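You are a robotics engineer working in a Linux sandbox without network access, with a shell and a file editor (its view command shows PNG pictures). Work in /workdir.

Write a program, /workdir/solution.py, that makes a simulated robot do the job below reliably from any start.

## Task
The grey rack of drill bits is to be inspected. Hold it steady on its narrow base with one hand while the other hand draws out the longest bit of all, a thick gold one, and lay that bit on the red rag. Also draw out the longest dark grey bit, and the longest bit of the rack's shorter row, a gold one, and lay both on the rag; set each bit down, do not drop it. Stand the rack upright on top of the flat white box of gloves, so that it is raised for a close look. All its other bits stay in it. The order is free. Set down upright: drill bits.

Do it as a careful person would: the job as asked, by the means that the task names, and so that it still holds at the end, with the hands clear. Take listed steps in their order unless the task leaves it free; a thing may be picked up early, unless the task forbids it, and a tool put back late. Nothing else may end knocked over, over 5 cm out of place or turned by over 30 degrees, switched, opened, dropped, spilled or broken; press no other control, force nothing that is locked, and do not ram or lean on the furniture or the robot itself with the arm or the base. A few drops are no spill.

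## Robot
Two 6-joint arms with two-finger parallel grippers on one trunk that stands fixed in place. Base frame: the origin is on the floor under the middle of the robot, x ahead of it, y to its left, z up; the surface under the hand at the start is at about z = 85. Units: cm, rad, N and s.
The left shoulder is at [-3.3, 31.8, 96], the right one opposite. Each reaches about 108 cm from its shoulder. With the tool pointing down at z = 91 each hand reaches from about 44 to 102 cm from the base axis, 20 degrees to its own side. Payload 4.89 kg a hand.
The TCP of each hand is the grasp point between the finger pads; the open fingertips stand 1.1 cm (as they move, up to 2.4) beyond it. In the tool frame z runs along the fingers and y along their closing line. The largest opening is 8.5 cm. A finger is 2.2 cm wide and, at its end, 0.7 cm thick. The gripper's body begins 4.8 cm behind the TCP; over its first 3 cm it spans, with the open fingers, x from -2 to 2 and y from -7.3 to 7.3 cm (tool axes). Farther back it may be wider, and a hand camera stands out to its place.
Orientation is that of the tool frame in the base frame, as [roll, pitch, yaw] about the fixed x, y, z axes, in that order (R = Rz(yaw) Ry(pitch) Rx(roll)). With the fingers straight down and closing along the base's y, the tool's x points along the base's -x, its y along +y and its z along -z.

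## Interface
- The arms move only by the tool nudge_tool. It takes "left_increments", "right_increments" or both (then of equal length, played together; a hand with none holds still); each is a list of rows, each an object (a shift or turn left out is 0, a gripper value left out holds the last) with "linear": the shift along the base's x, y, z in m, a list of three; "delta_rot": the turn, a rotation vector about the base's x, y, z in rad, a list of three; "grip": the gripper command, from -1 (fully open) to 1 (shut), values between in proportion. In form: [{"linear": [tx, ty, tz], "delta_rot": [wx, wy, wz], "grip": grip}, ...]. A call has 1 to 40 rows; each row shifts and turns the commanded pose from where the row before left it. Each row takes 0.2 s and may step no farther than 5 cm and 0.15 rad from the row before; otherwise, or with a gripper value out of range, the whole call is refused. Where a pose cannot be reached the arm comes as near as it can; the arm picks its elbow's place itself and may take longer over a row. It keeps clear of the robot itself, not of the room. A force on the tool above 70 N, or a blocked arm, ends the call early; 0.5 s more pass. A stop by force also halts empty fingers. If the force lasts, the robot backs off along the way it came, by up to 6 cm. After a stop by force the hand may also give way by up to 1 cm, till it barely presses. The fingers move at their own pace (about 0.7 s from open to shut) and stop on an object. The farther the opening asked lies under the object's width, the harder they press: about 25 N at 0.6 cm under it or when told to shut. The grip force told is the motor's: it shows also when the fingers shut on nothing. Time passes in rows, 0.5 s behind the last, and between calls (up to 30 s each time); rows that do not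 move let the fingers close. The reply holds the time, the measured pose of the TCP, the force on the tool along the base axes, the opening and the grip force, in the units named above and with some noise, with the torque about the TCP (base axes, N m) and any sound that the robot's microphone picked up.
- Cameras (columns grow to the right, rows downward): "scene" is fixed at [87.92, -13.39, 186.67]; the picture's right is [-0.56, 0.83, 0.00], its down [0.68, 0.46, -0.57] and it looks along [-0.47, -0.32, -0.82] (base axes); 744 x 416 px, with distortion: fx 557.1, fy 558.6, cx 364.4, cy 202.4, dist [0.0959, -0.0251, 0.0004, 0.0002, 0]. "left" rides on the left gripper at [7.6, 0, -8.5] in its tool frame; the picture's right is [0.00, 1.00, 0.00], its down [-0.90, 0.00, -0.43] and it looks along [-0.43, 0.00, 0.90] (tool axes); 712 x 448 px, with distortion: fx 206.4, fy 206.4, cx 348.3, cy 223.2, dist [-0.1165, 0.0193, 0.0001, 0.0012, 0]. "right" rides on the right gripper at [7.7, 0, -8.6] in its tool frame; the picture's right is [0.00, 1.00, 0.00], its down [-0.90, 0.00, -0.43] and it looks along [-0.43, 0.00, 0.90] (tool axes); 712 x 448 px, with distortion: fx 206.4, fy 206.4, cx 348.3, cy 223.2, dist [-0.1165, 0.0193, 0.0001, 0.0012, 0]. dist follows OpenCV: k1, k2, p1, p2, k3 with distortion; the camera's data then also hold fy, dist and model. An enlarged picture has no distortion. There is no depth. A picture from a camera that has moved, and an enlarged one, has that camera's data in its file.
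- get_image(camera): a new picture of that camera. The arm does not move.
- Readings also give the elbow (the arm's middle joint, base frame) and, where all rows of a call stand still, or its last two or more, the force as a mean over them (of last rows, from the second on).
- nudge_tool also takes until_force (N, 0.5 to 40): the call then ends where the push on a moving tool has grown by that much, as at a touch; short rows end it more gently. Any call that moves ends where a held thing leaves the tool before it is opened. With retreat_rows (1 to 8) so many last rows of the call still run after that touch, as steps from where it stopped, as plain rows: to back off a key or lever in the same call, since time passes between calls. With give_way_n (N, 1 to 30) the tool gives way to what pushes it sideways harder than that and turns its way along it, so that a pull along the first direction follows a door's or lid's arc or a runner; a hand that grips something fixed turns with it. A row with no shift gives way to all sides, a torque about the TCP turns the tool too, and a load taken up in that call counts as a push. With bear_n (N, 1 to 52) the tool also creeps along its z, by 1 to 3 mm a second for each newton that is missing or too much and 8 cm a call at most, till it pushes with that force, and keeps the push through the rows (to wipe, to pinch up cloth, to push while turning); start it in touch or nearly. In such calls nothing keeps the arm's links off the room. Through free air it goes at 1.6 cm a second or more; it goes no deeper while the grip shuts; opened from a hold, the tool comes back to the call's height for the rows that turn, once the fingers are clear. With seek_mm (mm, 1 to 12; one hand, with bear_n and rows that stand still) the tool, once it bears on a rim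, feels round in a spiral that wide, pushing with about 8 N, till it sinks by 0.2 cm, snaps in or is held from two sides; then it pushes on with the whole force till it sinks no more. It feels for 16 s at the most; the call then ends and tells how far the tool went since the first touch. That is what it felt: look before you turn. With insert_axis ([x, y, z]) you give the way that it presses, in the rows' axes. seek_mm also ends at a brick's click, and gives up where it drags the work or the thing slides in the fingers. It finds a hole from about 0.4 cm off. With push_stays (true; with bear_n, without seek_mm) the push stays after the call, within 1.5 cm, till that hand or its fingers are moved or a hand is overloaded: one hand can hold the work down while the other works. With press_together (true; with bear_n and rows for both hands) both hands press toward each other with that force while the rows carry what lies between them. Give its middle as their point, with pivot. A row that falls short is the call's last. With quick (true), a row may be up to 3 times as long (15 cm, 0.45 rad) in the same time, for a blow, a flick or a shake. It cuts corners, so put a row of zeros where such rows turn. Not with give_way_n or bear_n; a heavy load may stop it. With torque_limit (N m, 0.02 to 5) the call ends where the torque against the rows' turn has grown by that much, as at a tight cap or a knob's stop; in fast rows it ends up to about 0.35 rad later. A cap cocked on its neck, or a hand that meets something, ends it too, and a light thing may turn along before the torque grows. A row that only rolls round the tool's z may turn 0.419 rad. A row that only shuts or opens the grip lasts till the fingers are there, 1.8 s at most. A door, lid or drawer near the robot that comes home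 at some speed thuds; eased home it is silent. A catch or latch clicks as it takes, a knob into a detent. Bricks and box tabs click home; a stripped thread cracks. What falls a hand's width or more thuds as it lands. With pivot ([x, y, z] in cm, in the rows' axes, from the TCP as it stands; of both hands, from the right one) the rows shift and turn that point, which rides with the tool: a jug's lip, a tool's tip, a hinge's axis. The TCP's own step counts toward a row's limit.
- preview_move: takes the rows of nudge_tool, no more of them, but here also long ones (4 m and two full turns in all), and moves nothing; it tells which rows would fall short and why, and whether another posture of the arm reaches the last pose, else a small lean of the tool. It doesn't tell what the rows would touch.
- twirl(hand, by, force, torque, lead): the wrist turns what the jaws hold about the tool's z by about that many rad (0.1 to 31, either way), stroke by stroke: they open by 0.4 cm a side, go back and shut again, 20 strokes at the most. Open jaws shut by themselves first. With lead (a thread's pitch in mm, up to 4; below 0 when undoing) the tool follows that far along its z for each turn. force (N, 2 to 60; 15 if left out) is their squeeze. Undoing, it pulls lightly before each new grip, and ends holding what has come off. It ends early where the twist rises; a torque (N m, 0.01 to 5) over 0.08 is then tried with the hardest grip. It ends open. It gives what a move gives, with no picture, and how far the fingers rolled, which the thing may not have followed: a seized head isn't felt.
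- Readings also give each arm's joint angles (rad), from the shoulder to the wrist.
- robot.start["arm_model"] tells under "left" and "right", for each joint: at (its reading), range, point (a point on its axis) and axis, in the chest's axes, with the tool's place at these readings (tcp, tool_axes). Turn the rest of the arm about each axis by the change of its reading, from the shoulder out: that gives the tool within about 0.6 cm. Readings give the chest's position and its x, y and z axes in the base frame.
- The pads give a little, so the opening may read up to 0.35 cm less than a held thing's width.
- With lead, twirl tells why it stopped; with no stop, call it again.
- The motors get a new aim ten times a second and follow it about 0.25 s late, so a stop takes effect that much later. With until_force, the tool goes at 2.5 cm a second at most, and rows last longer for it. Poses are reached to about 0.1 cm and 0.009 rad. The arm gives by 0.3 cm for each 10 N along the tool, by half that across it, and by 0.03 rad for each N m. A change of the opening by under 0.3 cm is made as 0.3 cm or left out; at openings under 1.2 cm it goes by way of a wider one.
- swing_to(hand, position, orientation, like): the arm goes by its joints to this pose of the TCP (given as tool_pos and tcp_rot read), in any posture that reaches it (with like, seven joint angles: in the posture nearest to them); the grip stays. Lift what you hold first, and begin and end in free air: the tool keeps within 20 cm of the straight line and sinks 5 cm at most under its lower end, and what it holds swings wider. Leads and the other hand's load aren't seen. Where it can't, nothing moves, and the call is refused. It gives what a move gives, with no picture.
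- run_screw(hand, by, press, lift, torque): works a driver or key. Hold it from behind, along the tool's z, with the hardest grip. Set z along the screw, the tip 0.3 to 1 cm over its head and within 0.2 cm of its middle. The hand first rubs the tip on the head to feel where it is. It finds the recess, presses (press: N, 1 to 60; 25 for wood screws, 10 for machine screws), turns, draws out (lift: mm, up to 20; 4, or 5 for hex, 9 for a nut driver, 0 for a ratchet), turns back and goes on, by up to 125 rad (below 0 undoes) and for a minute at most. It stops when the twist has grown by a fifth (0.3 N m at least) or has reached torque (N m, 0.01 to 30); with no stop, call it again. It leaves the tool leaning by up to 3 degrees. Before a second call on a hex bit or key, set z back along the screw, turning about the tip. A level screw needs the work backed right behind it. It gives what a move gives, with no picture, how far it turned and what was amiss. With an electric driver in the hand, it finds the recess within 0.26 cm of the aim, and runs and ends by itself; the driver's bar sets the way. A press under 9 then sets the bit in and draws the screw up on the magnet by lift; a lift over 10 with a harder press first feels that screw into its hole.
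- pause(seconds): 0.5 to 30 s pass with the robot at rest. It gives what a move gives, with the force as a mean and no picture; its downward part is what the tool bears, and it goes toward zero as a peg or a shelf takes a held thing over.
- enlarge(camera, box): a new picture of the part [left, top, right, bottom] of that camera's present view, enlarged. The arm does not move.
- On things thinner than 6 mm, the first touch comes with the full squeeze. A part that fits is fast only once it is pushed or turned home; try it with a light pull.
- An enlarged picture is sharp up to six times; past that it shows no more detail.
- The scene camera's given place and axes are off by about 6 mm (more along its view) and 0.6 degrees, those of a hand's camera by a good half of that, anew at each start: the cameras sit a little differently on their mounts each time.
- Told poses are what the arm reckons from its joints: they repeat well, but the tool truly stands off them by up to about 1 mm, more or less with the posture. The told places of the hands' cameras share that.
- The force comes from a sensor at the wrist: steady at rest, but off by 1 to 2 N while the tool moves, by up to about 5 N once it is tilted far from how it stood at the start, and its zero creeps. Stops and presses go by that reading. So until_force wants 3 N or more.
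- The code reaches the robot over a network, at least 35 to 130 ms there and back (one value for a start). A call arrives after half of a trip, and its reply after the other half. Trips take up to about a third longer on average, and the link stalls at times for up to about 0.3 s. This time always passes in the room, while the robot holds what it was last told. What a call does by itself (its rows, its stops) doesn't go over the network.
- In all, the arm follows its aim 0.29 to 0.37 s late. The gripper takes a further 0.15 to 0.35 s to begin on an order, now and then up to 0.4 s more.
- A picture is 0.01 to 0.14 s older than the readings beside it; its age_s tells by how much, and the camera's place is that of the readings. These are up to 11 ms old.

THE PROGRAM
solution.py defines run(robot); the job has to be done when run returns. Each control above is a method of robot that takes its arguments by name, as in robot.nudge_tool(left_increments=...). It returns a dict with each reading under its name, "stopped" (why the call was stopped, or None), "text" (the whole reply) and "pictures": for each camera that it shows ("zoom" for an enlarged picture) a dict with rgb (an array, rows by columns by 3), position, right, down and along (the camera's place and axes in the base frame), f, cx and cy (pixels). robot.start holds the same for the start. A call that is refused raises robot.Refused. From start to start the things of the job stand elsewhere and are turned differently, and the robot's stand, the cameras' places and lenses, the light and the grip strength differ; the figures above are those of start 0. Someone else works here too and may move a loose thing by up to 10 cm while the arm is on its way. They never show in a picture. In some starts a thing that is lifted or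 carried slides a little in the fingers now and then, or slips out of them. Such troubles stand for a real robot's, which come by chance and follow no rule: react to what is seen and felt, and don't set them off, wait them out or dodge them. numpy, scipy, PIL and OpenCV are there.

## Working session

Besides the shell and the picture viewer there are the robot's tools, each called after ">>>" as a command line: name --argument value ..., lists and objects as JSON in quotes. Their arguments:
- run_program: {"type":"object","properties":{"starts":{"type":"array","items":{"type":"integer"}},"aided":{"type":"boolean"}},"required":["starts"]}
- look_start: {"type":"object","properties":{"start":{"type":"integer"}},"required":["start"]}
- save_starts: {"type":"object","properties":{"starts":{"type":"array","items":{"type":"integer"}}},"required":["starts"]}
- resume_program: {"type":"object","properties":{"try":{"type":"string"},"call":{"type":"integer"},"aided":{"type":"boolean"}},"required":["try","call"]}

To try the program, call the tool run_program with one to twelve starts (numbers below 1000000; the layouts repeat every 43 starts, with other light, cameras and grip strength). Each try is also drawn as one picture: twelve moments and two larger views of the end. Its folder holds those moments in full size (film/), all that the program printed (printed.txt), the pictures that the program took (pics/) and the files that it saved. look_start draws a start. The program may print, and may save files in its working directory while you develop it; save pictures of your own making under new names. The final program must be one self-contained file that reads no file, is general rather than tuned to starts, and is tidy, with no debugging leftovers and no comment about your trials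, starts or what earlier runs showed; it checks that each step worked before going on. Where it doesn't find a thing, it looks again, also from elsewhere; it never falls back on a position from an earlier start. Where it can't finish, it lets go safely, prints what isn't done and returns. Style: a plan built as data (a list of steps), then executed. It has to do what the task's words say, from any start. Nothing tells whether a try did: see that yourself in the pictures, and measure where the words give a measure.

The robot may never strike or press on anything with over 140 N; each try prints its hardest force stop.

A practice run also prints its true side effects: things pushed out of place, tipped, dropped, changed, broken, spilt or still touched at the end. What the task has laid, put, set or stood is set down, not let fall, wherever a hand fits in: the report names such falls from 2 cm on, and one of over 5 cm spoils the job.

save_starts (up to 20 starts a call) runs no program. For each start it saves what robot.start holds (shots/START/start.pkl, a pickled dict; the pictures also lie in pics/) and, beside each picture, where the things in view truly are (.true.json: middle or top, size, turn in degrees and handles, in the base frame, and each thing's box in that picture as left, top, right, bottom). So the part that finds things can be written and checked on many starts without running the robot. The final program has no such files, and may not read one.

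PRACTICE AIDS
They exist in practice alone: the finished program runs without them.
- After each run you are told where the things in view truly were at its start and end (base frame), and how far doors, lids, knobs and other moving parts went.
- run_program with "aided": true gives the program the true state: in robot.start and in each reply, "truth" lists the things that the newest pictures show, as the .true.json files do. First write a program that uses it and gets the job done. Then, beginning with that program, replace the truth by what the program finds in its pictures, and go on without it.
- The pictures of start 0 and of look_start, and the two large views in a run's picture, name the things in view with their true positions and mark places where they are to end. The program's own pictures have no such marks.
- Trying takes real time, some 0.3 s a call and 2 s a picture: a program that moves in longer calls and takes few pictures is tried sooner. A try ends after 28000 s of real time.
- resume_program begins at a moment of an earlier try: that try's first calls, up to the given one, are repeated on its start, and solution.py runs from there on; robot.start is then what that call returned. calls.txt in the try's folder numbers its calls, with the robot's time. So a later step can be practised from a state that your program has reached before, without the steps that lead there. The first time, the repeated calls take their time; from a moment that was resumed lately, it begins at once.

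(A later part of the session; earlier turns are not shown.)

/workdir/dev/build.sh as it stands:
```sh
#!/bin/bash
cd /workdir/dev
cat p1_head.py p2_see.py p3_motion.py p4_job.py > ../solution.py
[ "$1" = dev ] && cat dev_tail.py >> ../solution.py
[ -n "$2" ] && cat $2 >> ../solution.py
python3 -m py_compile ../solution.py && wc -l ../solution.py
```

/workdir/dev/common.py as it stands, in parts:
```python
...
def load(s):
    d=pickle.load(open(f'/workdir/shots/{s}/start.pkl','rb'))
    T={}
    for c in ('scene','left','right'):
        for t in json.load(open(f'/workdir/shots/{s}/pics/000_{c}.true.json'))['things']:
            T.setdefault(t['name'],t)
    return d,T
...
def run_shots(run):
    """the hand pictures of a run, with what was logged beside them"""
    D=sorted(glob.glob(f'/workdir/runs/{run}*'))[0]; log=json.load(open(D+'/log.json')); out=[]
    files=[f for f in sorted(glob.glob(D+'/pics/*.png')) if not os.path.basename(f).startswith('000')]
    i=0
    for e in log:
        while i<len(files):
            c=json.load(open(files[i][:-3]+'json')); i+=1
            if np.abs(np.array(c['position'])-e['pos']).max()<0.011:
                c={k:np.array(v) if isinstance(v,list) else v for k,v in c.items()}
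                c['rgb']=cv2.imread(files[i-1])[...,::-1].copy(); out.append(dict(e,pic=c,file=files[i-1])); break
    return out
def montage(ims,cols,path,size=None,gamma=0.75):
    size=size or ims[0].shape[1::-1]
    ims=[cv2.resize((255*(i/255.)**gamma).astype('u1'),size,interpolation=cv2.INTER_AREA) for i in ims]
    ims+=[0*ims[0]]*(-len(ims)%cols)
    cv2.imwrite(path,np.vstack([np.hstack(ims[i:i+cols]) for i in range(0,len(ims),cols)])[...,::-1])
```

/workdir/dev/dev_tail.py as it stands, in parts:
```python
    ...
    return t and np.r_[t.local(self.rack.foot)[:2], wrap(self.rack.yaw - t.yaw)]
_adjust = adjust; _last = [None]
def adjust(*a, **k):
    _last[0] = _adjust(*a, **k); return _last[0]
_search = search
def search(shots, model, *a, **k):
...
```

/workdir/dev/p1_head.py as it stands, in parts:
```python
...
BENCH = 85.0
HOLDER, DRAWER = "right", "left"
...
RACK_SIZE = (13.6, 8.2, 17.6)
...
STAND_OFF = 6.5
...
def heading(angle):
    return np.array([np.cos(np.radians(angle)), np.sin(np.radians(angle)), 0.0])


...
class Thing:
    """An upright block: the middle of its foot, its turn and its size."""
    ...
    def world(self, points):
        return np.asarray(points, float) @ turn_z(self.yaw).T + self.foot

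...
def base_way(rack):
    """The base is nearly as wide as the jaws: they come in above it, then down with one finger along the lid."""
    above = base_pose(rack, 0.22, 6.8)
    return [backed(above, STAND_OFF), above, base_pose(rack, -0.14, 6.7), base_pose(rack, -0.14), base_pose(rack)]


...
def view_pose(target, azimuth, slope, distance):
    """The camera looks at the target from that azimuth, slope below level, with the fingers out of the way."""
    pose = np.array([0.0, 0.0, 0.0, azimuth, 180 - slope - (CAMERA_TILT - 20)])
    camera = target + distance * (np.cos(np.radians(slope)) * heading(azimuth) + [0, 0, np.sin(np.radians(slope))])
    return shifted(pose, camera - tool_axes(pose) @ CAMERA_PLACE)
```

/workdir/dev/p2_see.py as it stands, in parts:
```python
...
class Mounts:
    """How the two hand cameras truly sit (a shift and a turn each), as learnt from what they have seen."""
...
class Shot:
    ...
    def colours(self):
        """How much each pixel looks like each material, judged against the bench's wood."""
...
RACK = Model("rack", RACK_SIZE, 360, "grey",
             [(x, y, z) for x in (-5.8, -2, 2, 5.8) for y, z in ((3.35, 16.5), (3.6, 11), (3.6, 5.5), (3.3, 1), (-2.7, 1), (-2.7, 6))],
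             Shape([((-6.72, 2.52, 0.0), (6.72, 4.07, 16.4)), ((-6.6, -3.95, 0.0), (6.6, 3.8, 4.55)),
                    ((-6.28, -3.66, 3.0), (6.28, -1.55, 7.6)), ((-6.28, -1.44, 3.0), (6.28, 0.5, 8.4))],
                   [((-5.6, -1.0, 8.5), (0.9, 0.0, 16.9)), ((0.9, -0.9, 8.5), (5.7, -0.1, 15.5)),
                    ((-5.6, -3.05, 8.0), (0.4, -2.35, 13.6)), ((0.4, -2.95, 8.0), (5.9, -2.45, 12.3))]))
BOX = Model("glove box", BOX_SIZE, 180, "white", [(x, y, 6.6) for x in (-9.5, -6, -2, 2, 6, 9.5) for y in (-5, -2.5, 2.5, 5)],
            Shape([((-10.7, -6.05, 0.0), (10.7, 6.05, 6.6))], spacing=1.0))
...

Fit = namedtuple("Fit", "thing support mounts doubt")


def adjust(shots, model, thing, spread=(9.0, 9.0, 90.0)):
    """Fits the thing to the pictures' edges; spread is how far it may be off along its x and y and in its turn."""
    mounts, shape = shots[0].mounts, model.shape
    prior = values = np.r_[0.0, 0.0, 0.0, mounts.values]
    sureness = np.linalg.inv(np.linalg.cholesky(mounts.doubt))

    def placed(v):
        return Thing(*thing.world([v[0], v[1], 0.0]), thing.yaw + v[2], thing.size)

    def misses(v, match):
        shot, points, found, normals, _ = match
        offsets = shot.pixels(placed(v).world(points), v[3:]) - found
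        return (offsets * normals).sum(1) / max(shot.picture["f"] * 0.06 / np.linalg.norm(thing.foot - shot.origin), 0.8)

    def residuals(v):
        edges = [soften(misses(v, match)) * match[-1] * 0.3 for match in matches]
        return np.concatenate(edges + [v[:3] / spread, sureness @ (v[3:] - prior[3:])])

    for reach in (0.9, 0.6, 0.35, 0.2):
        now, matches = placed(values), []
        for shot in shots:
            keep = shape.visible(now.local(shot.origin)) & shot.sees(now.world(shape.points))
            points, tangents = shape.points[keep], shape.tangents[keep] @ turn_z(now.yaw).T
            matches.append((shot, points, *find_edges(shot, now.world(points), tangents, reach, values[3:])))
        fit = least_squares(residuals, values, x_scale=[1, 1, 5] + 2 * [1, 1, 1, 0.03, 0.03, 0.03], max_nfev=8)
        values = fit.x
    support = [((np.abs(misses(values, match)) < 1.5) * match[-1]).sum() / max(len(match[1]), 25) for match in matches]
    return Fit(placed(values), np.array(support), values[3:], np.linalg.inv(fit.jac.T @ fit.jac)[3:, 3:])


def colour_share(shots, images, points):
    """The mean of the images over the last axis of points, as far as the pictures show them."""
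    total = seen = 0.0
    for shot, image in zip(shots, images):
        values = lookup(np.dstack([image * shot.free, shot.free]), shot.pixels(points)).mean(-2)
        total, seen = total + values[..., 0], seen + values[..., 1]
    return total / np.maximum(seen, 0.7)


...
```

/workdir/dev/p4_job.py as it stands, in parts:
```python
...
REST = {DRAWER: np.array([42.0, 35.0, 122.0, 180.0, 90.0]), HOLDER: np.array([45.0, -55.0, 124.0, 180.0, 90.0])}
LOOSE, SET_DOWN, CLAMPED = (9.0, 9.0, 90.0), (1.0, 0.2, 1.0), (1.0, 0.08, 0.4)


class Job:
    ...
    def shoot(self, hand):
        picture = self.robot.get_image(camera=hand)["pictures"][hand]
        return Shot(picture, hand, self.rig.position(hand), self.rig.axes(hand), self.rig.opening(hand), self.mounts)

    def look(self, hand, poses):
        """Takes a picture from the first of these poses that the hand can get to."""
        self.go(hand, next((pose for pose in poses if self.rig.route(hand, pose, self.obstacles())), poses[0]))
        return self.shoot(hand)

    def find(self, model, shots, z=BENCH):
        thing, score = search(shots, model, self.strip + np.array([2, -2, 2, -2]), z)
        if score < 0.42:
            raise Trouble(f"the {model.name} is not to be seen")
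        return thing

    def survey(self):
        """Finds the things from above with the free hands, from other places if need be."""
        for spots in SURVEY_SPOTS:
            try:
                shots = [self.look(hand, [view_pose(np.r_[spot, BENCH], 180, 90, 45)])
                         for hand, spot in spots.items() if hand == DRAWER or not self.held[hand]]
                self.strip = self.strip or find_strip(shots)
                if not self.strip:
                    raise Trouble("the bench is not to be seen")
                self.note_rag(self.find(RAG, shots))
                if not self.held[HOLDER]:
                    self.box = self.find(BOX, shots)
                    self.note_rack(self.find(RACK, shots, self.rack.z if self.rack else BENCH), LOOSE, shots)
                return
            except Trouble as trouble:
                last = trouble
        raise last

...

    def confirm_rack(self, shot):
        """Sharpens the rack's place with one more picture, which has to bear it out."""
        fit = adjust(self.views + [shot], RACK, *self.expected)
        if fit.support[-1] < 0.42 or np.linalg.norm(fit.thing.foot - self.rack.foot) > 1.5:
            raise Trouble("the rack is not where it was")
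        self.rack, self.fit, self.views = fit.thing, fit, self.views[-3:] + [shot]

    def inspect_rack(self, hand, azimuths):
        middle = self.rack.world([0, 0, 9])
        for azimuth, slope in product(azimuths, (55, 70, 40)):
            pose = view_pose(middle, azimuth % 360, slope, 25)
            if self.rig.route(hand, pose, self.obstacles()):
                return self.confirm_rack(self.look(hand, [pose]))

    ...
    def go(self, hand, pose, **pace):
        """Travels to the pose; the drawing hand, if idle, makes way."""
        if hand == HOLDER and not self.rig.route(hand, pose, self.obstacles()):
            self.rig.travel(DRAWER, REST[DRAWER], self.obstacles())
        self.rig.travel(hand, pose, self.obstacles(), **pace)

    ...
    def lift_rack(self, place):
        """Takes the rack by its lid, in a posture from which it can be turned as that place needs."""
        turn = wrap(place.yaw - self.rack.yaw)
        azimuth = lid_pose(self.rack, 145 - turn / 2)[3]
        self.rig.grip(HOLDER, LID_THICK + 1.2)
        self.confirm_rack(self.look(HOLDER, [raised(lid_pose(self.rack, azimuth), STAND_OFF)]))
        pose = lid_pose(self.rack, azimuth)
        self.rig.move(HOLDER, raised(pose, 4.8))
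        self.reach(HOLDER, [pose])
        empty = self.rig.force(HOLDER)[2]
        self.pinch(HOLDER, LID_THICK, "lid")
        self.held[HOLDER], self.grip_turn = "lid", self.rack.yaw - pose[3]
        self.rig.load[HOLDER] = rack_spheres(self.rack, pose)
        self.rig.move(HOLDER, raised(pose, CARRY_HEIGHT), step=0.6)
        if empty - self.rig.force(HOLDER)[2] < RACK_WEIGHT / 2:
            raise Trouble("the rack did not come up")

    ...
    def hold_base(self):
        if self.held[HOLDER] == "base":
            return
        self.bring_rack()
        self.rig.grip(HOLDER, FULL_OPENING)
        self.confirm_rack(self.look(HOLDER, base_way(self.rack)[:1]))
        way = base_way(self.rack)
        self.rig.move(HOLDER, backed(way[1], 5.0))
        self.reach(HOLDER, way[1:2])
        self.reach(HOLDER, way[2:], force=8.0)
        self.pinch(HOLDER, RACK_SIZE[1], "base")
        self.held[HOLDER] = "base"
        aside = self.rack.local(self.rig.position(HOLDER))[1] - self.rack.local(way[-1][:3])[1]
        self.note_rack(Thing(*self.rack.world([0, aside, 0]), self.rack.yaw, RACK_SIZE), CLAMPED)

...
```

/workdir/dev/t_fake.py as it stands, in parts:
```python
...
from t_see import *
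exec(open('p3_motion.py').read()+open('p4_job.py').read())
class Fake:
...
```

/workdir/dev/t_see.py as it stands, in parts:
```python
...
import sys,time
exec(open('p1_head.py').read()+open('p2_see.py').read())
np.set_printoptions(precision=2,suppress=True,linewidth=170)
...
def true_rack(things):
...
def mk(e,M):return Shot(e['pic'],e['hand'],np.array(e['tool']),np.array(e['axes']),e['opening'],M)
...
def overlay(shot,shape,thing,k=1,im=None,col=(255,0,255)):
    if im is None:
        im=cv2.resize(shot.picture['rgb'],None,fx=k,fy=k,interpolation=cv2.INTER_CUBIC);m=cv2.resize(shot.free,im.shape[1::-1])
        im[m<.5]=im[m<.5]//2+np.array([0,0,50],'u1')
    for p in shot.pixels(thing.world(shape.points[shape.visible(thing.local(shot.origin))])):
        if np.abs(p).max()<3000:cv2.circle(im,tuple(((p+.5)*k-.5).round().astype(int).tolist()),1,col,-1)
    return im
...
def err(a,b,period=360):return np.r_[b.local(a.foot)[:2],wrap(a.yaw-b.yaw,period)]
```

```bash
cd /workdir && grep -n -E "pic|CONF|search|watch|true|!!" runs/013_start32/log.txt | cut -c1-200; cd dev; ./r <<'E'
from t_see import *
S=run_shots('013_start32'); S2=run_shots('012_start14')
M=Mounts(); ims=[]
for e in S[:3]+S[6:9]+S2[2:3]+S2[5:6]:
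    s=mk(e,M); t=true_rack(e['truth'])
    ims.append(overlay(s,RACK.shape,t) if t else s.picture['rgb'])
montage(ims,2,'out/z.png')
E
```

```text
2:2.1 pic 0 left survey
3:2.1     true drill index [41.2, -43.4, 93.2] -44.0 tilt 0 [85.0, 101.5]
4:2.1     true shop rag [48.3, -14.2, 85.1] 0 tilt 0 0
5:2.1     true box of nitrile gloves [48.0, -81.1, 88.3] -154.0 tilt 0 [85.0, 91.6]
7:4.3 pic 1 right survey
8:4.3   search rag [ 48.16 -14.55   1.04] 0.74 cpu 0.6
9:4.3   search glove box [ 47.66 -81.76  26.54] 0.77 cpu 1.4
10:4.3   search rack [ 41.68 -42.99 317.05] 0.63 cpu 3.1
12:13.4 pic 2 right inspect_rack
13:13.4   CONF inspect_rack [0.14 0.88 0.84] sup [0.86 0.53 0.53] mount [0.07 0.07 0.16 0.08 0.24 0.09]
16:20.3 pic 3 right lift_rack
17:20.3 !! confirm_rack the rack is not where it was
18:20.3   CONF lift_rack [0.15 0.88 0.9 ] sup [0.86 0.49 0.52 0.24] mount [ 0.09 -0.02  0.11  0.03  0.24  0.07]
21:22.9 pic 4 left survey
23:25.7 pic 5 right survey
24:25.7   search rag [ 48.16 -14.56   1.01] 0.74 cpu 0.6
25:25.7   search glove box [ 47.65 -81.72  26.51] 0.63 cpu 1.2
26:25.7   search rack [ 41.66 -43.   317.04] 0.61 cpu 2.7
28:34.3 pic 6 right inspect_rack
29:34.3   CONF inspect_rack [0.17 0.94 0.82] sup [0.81 0.53 0.53] mount [0.06 0.09 0.14 0.14 0.27 0.05]
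32:40.4 pic 7 right lift_rack
33:40.4 !! confirm_rack the rack is not where it was
34:40.4   CONF lift_rack [0.17 0.95 0.88] sup [0.81 0.52 0.52 0.25] mount [0.12 0.09 0.17 0.14 0.24 0.03]
37:42.9 pic 8 left survey
39:45.7 pic 9 right survey
40:45.7   search rag [ 48.53 -14.14   0.29] 0.46 cpu 1.6
41:45.7   search glove box [ 47.48 -81.81  25.99] 0.37 cpu 1.8
43:51.5 pic 10 left survey
45:53.6 pic 11 right survey
46:53.6   search rag [ 47.75 -13.78   1.09] 0.5 cpu 1.6
47:53.6   search glove box [ 47.49 -81.7   26.21] 0.42 cpu 1.7
50:60.4 pic 12 left survey
52:62.6 pic 13 right survey
53:62.6   search rag [ 48.39 -14.07  -0.69] 0.44 cpu 1.6
54:62.6   search glove box [ 47.36 -81.3   27.3 ] 0.58 cpu 1.7
55:62.6   search rack [ 41.94 -42.81 316.94] 0.62 cpu 2.6
57:72.6 pic 14 right inspect_rack
58:72.6   CONF inspect_rack [0.19 0.97 0.7 ] sup [0.85 0.52 0.47] mount [0.05 0.11 0.17 0.16 0.29 0.05]
61:78.6 pic 15 right lift_rack
62:78.6 !! confirm_rack the rack is not where it was
63:78.6   CONF lift_rack [0.2  0.97 0.76] sup [0.84 0.51 0.47 0.25] mount [0.11 0.07 0.15 0.13 0.29 0.05]
66:81.2 pic 16 left survey
68:84.0 pic 17 right survey
69:84.0   search rag [ 48.47 -13.85   0.2 ] 0.45 cpu 1.6
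70:84.0   search glove box [ 47.59 -81.77  25.95] 0.38 cpu 1.8
72:89.7 pic 18 left survey
74:91.8 pic 19 right survey
75:91.8   search rag [ 47.79 -13.76   0.98] 0.49 cpu 1.6
76:91.8   search glove box [ 47.47 -81.35  27.03] 0.46 cpu 1.8
77:91.8   search rack [ 40.94 -43.85 316.23] 0.58 cpu 2.7
```

View /workdir/dev/out/z.png

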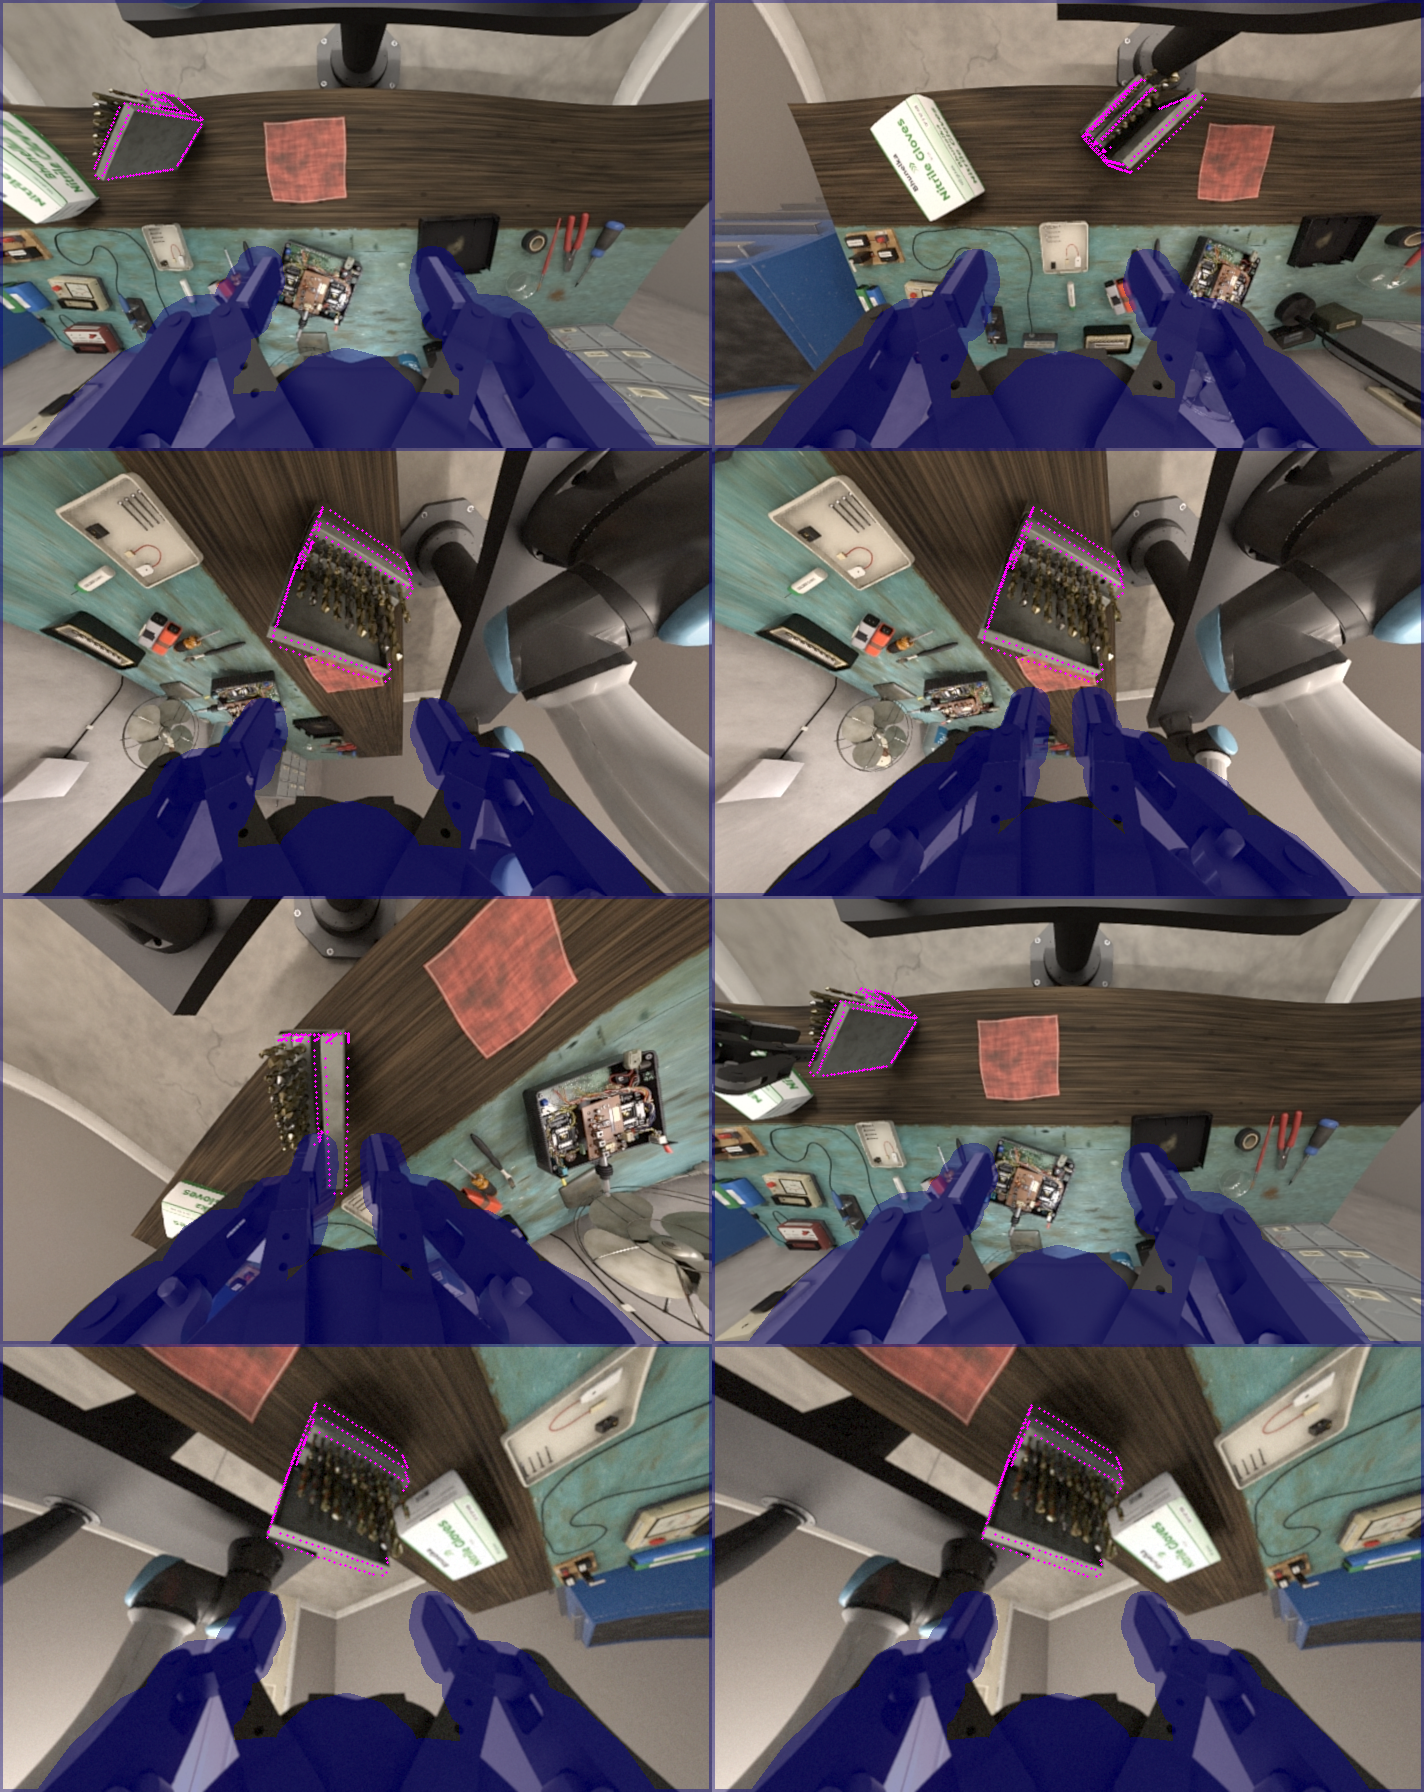

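```bash
cd /workdir/dev && python3 - <<'E'
s=open('p2_see.py').read()
s=s.replace('''def adjust(shots, model, thing, spread=(9.0, 9.0, 90.0)):
    """Fits the thing to the pictures' edges; spread is how far it may be off along its x and y and in its turn."""
    mounts, shape = shots[0].mounts, model.shape
    prior = values = np.r_[0.0, 0.0, 0.0, mounts.values]
''','''def adjust(shots, model, thing, spread=LOOSE, begin=(0.0, 0.0)):
    """Fits the thing to the pictures' edges; spread is how far it may be off along its x and y and in its turn."""
    mounts, shape = shots[0].mounts, model.shape
    values = np.r_[begin, 0.0, mounts.values]
''').replace("sureness @ (v[3:] - prior[3:])","sureness @ (v[3:] - mounts.values)")
s=s.replace('''Fit = namedtuple("Fit", "thing support mounts doubt")
''','''Fit = namedtuple("Fit", "thing support mounts doubt")
LOOSE, SET_DOWN, CLAMPED = (9.0, 9.0, 90.0), (1.0, 0.2, 1.0), (1.0, 0.08, 0.4)
''')
s=s.replace('''def colour_share(''','''def settle(shots, model, thing, spread=LOOSE):
    """The best of several fits that begin a little apart, since a thing's edges run side by side."""
    begins = np.array([(0, 0), (0, -1), (0, 1), (-1, 0), (1, 0)]) * np.minimum(spread[:2], 0.9)
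    return max((adjust(shots, model, thing, spread, begin) for begin in begins), key=lambda fit: fit.support.sum())


def colour_share(''')
open('p2_see.py','w').write(s)
s=open('p4_job.py').read()
s=s.replace('LOOSE, SET_DOWN, CLAMPED = (9.0, 9.0, 90.0), (1.0, 0.2, 1.0), (1.0, 0.08, 0.4)\n','')
open('p4_job.py','w').write(s)
E
cat > t_seq.py <<'E'
from t_see import *
import glob
runs=[os.path.basename(p) for p in sorted(glob.glob('/workdir/runs/01[123]_*'))]
part=int(sys.argv[1]); rng=np.random.default_rng(part)
for r in runs[part::2]:
    S=run_shots(r+'/../'+r) if False else None
    D='/workdir/runs/'+r
    S=run_shots(r)
    if len(S)<4 or S[2]['tag']!='inspect_rack' or S[3]['tag']!='lift_rack': continue
    M=Mounts(); sh=[mk(e,M) for e in S[:4]]; t=true_rack(S[0]['truth']) or true_rack(S[1]['truth'])
    out=[]
    for off in ((0,.9),(0,-.9),(.8,.8),(-.8,-.8)):
        g=Thing(*t.world([*off,0]),t.yaw+rng.normal()*1.5,RACK_SIZE)
        t0=time.time();f=settle(sh[:2],RACK,g); f4=settle(sh,RACK,f.thing)
        out.append((np.abs(err(f.thing,t)),np.abs(err(f4.thing,t)),f4.support))
    o=[np.max([x[i] for x in out],0) for i in (0,1)]
    # displaced
    bad=[]
    for k in range(4):
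        a=rng.uniform(0,360);g=Thing(*(t.foot+rng.uniform(3,10)*heading(a)),t.yaw+rng.normal()*8,RACK_SIZE)
        f=settle(sh[3:],RACK,g,(.5,.5,1)); bad.append(f.support[0])
    print(r,o[0],o[1],np.min([x[2] for x in out],0),'bad',np.array(bad),round(time.time()-t0,1),flush=True)
E
sed -i "s#D=sorted(glob.glob(f'/workdir/runs/{run}\*'))\[0\]#D='/workdir/runs/'+run#" common.py
(python3 t_seq.py 0 > out/a.txt 2>&1 & python3 t_seq.py 1 > out/b.txt 2>&1; wait); cat out/a.txt out/b.txt
```

```text
011_start10 [0.34 0.08 0.4 ] [0.12 0.02 0.12] [0.67 0.99 0.68 0.86] bad [0.24 0.25 0.52 0.42] 8.9
011_start3 [0.32 0.97 0.28] [0.06 0.11 0.26] [0.75 0.87 0.71 0.9 ] bad [0.19 0.33 0.24 0.35] 6.5
011_start6 [0.23 0.19 0.81] [0.09 0.1  0.06] [0.81 0.82 0.64 0.86] bad [0.48 0.4  0.39 0.15] 5.2
011_start8 [0.19 0.23 0.3 ] [0.04 0.03 0.13] [0.77 0.83 0.74 0.93] bad [0.4  0.2  0.25 0.27] 9.2
012_start11 [0.53 0.25 0.36] [0.21 0.03 0.03] [0.8  0.91 0.57 0.85] bad [0.47 0.24 0.45 0.31] 5.8
012_start13 [0.12 0.48 0.2 ] [0.14 0.1  0.15] [0.79 0.69 0.62 0.8 ] bad [0.17 0.36 0.21 0.26] 5.9
012_start15 [0.9  0.08 0.76] [0.04 0.2  0.35] [0.67 0.76 0.74 0.78] bad [0.24 0.43 0.19 0.45] 8.1
012_start17 [0.01 0.21 0.28] [0.05 0.06 0.01] [0.76 0.81 0.59 0.8 ] bad [0.24 0.37 0.37 0.38] 10.1
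012_start19 [0.62 0.79 0.61] [0.14 0.11 0.31] [0.69 0.89 0.64 0.82] bad [0.46 0.41 0.23 0.51] 5.9
013_start21 [0.49 0.12 0.31] [0.11 0.03 0.09] [0.87 0.82 0.65 0.84] bad [0.18 0.57 0.34 0.34] 9.9
013_start25 [0.32 0.43 0.68] [0.03 0.09 0.22] [0.84 0.75 0.65 0.76] bad [0.28 0.23 0.2  0.29] 5.9
013_start27 [0.1  0.28 0.15] [0.07 0.01 0.26] [0.8  0.93 0.72 0.94] bad [0.46 0.56 0.17 0.27] 12.4
013_start29 [0.29 0.26 1.41] [0.01 0.01 0.03] [0.74 0.8  0.62 0.83] bad [0.36 0.57 0.37 0.19] 6.4
013_start31 [0.17 0.18 0.73] [0.05 0.11 0.23] [0.83 0.8  0.68 0.8 ] bad [0.49 0.19 0.39 0.14] 5.8
011_start2 [0.27 0.5  0.92] [0.06 0.09 0.03] [0.68 0.71 0.55 0.92] bad [0.38 0.34 0.3  0.3 ] 6.4
011_start4 [0.25 0.42 0.04] [0.1  0.11 0.13] [0.72 0.78 0.73 0.9 ] bad [0.48 0.22 0.35 0.3 ] 4.8
011_start7 [0.33 0.96 0.21] [0.02 0.04 0.12] [0.78 0.82 0.68 0.85] bad [0.13 0.21 0.28 0.59] 4.5
011_start9 [1.06 0.82 0.44] [0.06 0.14 0.2 ] [0.85 0.74 0.72 0.84] bad [0.21 0.43 0.4  0.4 ] 5.6
012_start12 [0.13 0.4  0.29] [0.06 0.11 0.23] [0.77 0.79 0.59 0.88] bad [0.48 0.23 0.44 0.37] 8.3
012_start16 [0.45 0.04 0.48] [0.1  0.1  0.11] [0.72 0.88 0.48 0.84] bad [0.31 0.3  0.25 0.11] 5.2
012_start18 [0.27 0.04 0.2 ] [0.05 0.05 0.13] [0.72 0.74 0.64 0.87] bad [0.42 0.3  0.47 0.39] 8.2
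012_start20 [0.68 0.03 0.39] [0.01 0.05 0.11] [0.74 0.78 0.68 0.9 ] bad [0.44 0.31 0.5  0.28] 5.9
013_start22 [0.08 0.09 0.19] [0.06 0.01 0.07] [0.86 0.84 0.77 0.96] bad [0.26 0.34 0.35 0.52] 5.9
013_start24 [0.92 0.02 0.15] [0.07 0.11 0.29] [0.73 0.66 0.67 0.79] bad [0.22 0.22 0.43 0.21] 10.5
013_start26 [0.73 0.25 0.14] [0.08 0.07 0.1 ] [0.6  0.86 0.68 0.78] bad [0.46 0.11 0.44 0.47] 10.3
013_start28 [0.33 0.04 0.64] [0.06 0.1  0.71] [0.78 0.68 0.62 0.86] bad [0.37 0.26 0.25 0.45] 6.4
013_start30 [0.23 0.62 0.45] [0.06 0.23 0.09] [0.46 0.75 0.65 0.78] bad [0.29 0.3  0.33 0.42] 8.8
013_start32 [0.18 0.96 0.71] [0.37 0.19 0.23] [0.86 0.4  0.51 0.87] bad [0.23 0.49 0.34 0.37] 2.8
```

```bash
cd /workdir/dev && cat > t_conf.py <<'E'
from t_see import *
import glob,collections
runs=[os.path.basename(p) for p in sorted(glob.glob('/workdir/runs/01[123]_*'))]
part=int(sys.argv[1]); rng=np.random.default_rng(part); R=[]
for r in runs[part::2]:
    S=run_shots(r); M=Mounts()
    for i,e in enumerate(S):
        if e['tag'] not in('lift_rack','stand_rack','hold_base','draw'):continue
        t=true_rack(e['truth'])
        if not t: continue
        sh=mk(e,M); own=[sh.colours()['grey']]
        tag=e['tag']+('_box' if t.z>88 else '')
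        for k in range(3):
            g=t if k==0 else Thing(*(t.foot+rng.uniform(2.5,10)*heading(rng.uniform(0,360))),t.yaw+rng.normal()*6,RACK_SIZE)
            f=settle([sh],RACK,g,SET_DOWN) if k else adjust([sh],RACK,g,SET_DOWN)
            R.append((tag,k>0,f.support[0],colour_share([sh],own,f.thing.world(RACK.skin)),np.linalg.norm(f.thing.foot-t.foot)))
pickle.dump(R,open(f'out/conf{part}.pkl','wb'))
E
(python3 t_conf.py 0 & python3 t_conf.py 1; wait); ./r <<'E'
import pickle,numpy as np
np.set_printoptions(precision=2,suppress=True,linewidth=170)
R=pickle.load(open('out/conf0.pkl','rb'))+pickle.load(open('out/conf1.pkl','rb'))
for tag in sorted({r[0] for r in R}):
    for bad in (0,1):
        A=np.array([r[2:] for r in R if r[0]==tag and r[1]==bad and (not bad or r[4]>1.5)])
        q=[0,5,50] if not bad else [50,95,100]
        print(tag,bad,len(A),'sup',np.percentile(A[:,0],q),'col',np.percentile(A[:,1],q),'prod',np.percentile(A[:,0]*A[:,1],q))
E
```

```text
draw 0 87 sup [0.57 0.64 0.71] col [0.07 0.31 0.67] prod [0.05 0.23 0.47]
draw 1 172 sup [0.29 0.49 0.65] col [0.38 0.78 0.92] prod [0.12 0.34 0.53]
hold_base 0 30 sup [0.74 0.74 0.83] col [0.43 0.59 0.83] prod [0.36 0.5  0.67]
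hold_base 1 60 sup [0.31 0.44 0.46] col [0.44 0.68 0.77] prod [0.13 0.24 0.31]
lift_rack 0 81 sup [0.75 0.79 0.91] col [0.79 0.81 0.88] prod [0.61 0.67 0.79]
lift_rack 1 162 sup [0.32 0.51 0.63] col [0.37 0.82 0.92] prod [0.11 0.33 0.46]
stand_rack 0 49 sup [0.84 0.86 0.91] col [0.73 0.76 0.84] prod [0.65 0.68 0.77]
stand_rack 1 97 sup [0.32 0.52 0.58] col [0.32 0.77 0.9 ] prod [0.1  0.31 0.4 ]
stand_rack_box 0 22 sup [0.34 0.56 0.7 ] col [0.8  0.8  0.91] prod [0.31 0.45 0.65]
stand_rack_box 1 44 sup [0.34 0.47 0.57] col [0.4  0.83 0.89] prod [0.12 0.28 0.32]
```

```bash
cd /workdir/dev && cat > t_slip.py <<'E'
from t_see import *
import glob
for D in sorted(glob.glob('/workdir/runs/'+sys.argv[1])):
    L=json.load(open(D+'/log.json')); o=[];seen=set()
    for e in L:
        T={t['name']:t for t in e['truth'] or []}; A=np.array(e['axes'])
        if e['tag']=='lay':
            for n in('10','9.5','6.8'):
                t=T.get(n+' mm drill bit')
                if t and n not in seen and t['tilt']>45 and t['centre'][2]>86.5:
                    seen.add(n);o.append(str(((np.array(t['centre'])-e['tool'])@A).round(1)))
        if e['tag']=='confirm_box' and 'drill index' in T:
            t=T['drill index'];o.append('R'+str(((np.array(t['centre'])-e['tool'])@A).round(1))+str(t['tilt']))
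    print(os.path.basename(D),*o)
E
python3 t_slip.py '01[123]*'
```

```text
011_start10 [5.1 0.  3.2] [5.1 0.  3. ] [3.5 0.  3.3]
011_start2 [ 5.3 -0.   2.8] [5.3 0.  2.9] [ 3.8 -0.1  3. ]
011_start3 [5.  0.  3.1] [5.1 0.  3.1] [3.4 0.  3.2]
011_start4 [ 5.  -0.   2.9] [5.  0.  2.9] [ 3.6 -0.1  3. ]
011_start6 [5.2 0.  2.8] [5.1 0.1 2.8] [3.6 0.  3. ]
011_start7 [4.9 0.1 3.1] [5.  0.1 3.1] [3.3 0.  3.1]
011_start8 [5.1 0.  3. ] [5.1 0.  2.9] [3.5 0.  3.2]
011_start9 [ 5.1 -0.   3.1] [ 5.2 -0.   3. ] [3.6 0.  3.2]
012_start11 [ 5.1 -0.1  2.9] [ 5.1 -0.   2.9] [ 3.5 -0.   3.2] R[-0.5 -3.5  7.5]1
012_start12 [5.1 0.  3.1] [ 5.3 -0.   3.1] [3.6 0.  3.3] R[-0.4 -3.4  7.5]1
012_start13 [5. 0. 3.] [5.1 0.  3. ] [3.5 0.1 3.2] R[-0.5 -3.5  7.5]1
012_start14 [ 5.  -0.1  3. ] [5. 0. 3.] [3.5 0.1 3.2] R[-0.3 -3.5  7.5]1
012_start15 [ 5. -0.  3.] [5.  0.  2.8] [ 3.4 -0.1  3.1] R[-0.5 -3.4  7.5]1
012_start16 [ 5.2 -0.   2.9] [ 5. -0.  3.] [ 3.5 -0.   3.2] R[-0.5 -3.4  7.5]1
012_start17 [ 5.1 -0.1  2.9] [5.1 0.  2.9] [ 3.5 -0.   3.2] R[-0.4 -3.5  7.5]1
012_start18 [ 5.  -0.1  3. ] [ 5. -0.  3.] [3.5 0.  3.1] R[-0.3 -3.4  7.5]1
012_start19 [ 5.1 -0.1  2.9] [ 5.2 -0.   2.9] [3.6 0.  3.1] R[-0.4 -3.4  7.5]1
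012_start20 [ 5.1 -0.   2.9] [ 5.1 -0.   2.9] [3.5 0.  3.1] R[-0.4 -3.4  7.5]1
013_start21 [ 5.  -0.1  2.9] [5.  0.  2.9] [3.4 0.1 3.2] R[-0.6 -3.3  7.5]1
013_start22 [ 5.  -0.   2.9] [5.2 0.  2.8] [ 3.6 -0.   2.9] R[-0.5 -3.5  7.6]1
013_start23 [ 5.1 -0.   2.9] [ 4.9 -0.   3.1] [ 3.4 -0.   3.2] R[-0.4 -3.4  7.5]1
013_start24 [ 5.  -0.   2.9] [5.1 0.  3. ] [3.6 0.  3.1] R[-0.5 -3.5  7.5]1
013_start25 [ 5.1 -0.   3.2] [ 5.1 -0.   3.1] [ 3.6 -0.   3.3] R[-0.4 -3.5  7.6]1
013_start26 [5.  0.  3.1] [4.9 0.1 3.1] [3.4 0.1 3.4] R[-0.4 -3.4  7.5]1
013_start27 [5. 0. 3.] [5.  0.  3.1] [ 3.4 -0.   3.3] R[-0.3 -3.4  7.5]1
013_start28 [ 5.2 -0.   2.8] [ 5.1 -0.   2.8] [3.6 0.  3. ] R[-0.4 -3.5  7.5]1
013_start29 [ 5.1 -0.1  2.9] [5.1 0.  2.8] [ 3.5 -0.   3. ] R[-0.4 -3.4  7.6]1
013_start30 [5.  0.  3.1] [5.1 0.  3.1] [ 3.4 -0.   3.3] R[-0.4 -3.4  7.5]1
013_start31 [ 5.  -0.   3.1] [5.1 0.  3.2] [ 3.5 -0.   3.2] R[-0.2 -3.3  7.5]1
013_start32
```

```bash
cd /workdir/dev && python3 - <<'E'
s=open('p4_job.py').read()
s=s.replace('''                shots = [self.look(hand, [view_pose(np.r_[spot, BENCH], 180, 90, 45)])
                         for hand, spot in spots.items() if hand == DRAWER or not self.held[hand]]
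''','''                hands = [DRAWER] if self.held[HOLDER] else [DRAWER, HOLDER]
                for hand in hands:
                    self.go(hand, view_pose(np.r_[spots[hand], BENCH], 180, 90, 45))
                shots = [self.shoot(hand) for hand in hands]
''')
s=s.replace('''                    self.box = self.find(BOX, shots)
''','''                    self.box, self.fit = self.find(BOX, shots), None
''')
s=s.replace('''    def confirm_rack(self, shot):
        """Sharpens the rack's place with one more picture, which has to bear it out."""
        fit = adjust(self.views + [shot], RACK, *self.expected)
        if fit.support[-1] < 0.42 or''','''    def confirm_rack(self, shot, needed=0.4):
        """Sharpens the rack's place with one more picture, in which that share of its edges has to show."""
        fit = settle(self.views + [shot], RACK, *self.expected)
        if fit.support[-1] < needed or''')
s=s.replace("return self.confirm_rack(self.look(hand, [pose]))","return self.confirm_rack(self.look(hand, [pose]), 0.0)")
s=s.replace("azimuth), STAND_OFF)]))","azimuth), STAND_OFF)]), 0.6)")
s=s.replace("base_way(self.rack)[:1]))","base_way(self.rack)[:1]), 0.6)")
open('p4_job.py','w').write(s)
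s=open('dev_tail.py').read()
s=s.replace('''_adjust = adjust; _last = [None]
def adjust(*a, **k):
    _last[0] = _adjust(*a, **k); return _last[0]
''','''_adjust = adjust; _last = [None]; _settle = settle
def adjust(*a, **k):
    _last[0] = _adjust(*a, **k); return _last[0]
def settle(*a, **k):
    _last[0] = _settle(*a, **k); return _last[0]
''')
open('dev_tail.py','w').write(s)
E
grep -n "0.6)" p4_job.py; ./build.sh dev
```

```text
189:        self.confirm_rack(self.look(HOLDER, [raised(lid_pose(self.rack, azimuth), STAND_OFF)]), 0.6)
197:        self.rig.move(HOLDER, raised(pose, CARRY_HEIGHT), step=0.6)
229:        self.confirm_rack(self.look(HOLDER, base_way(self.rack)[:1]), 0.6)
1092 ../solution.py
```

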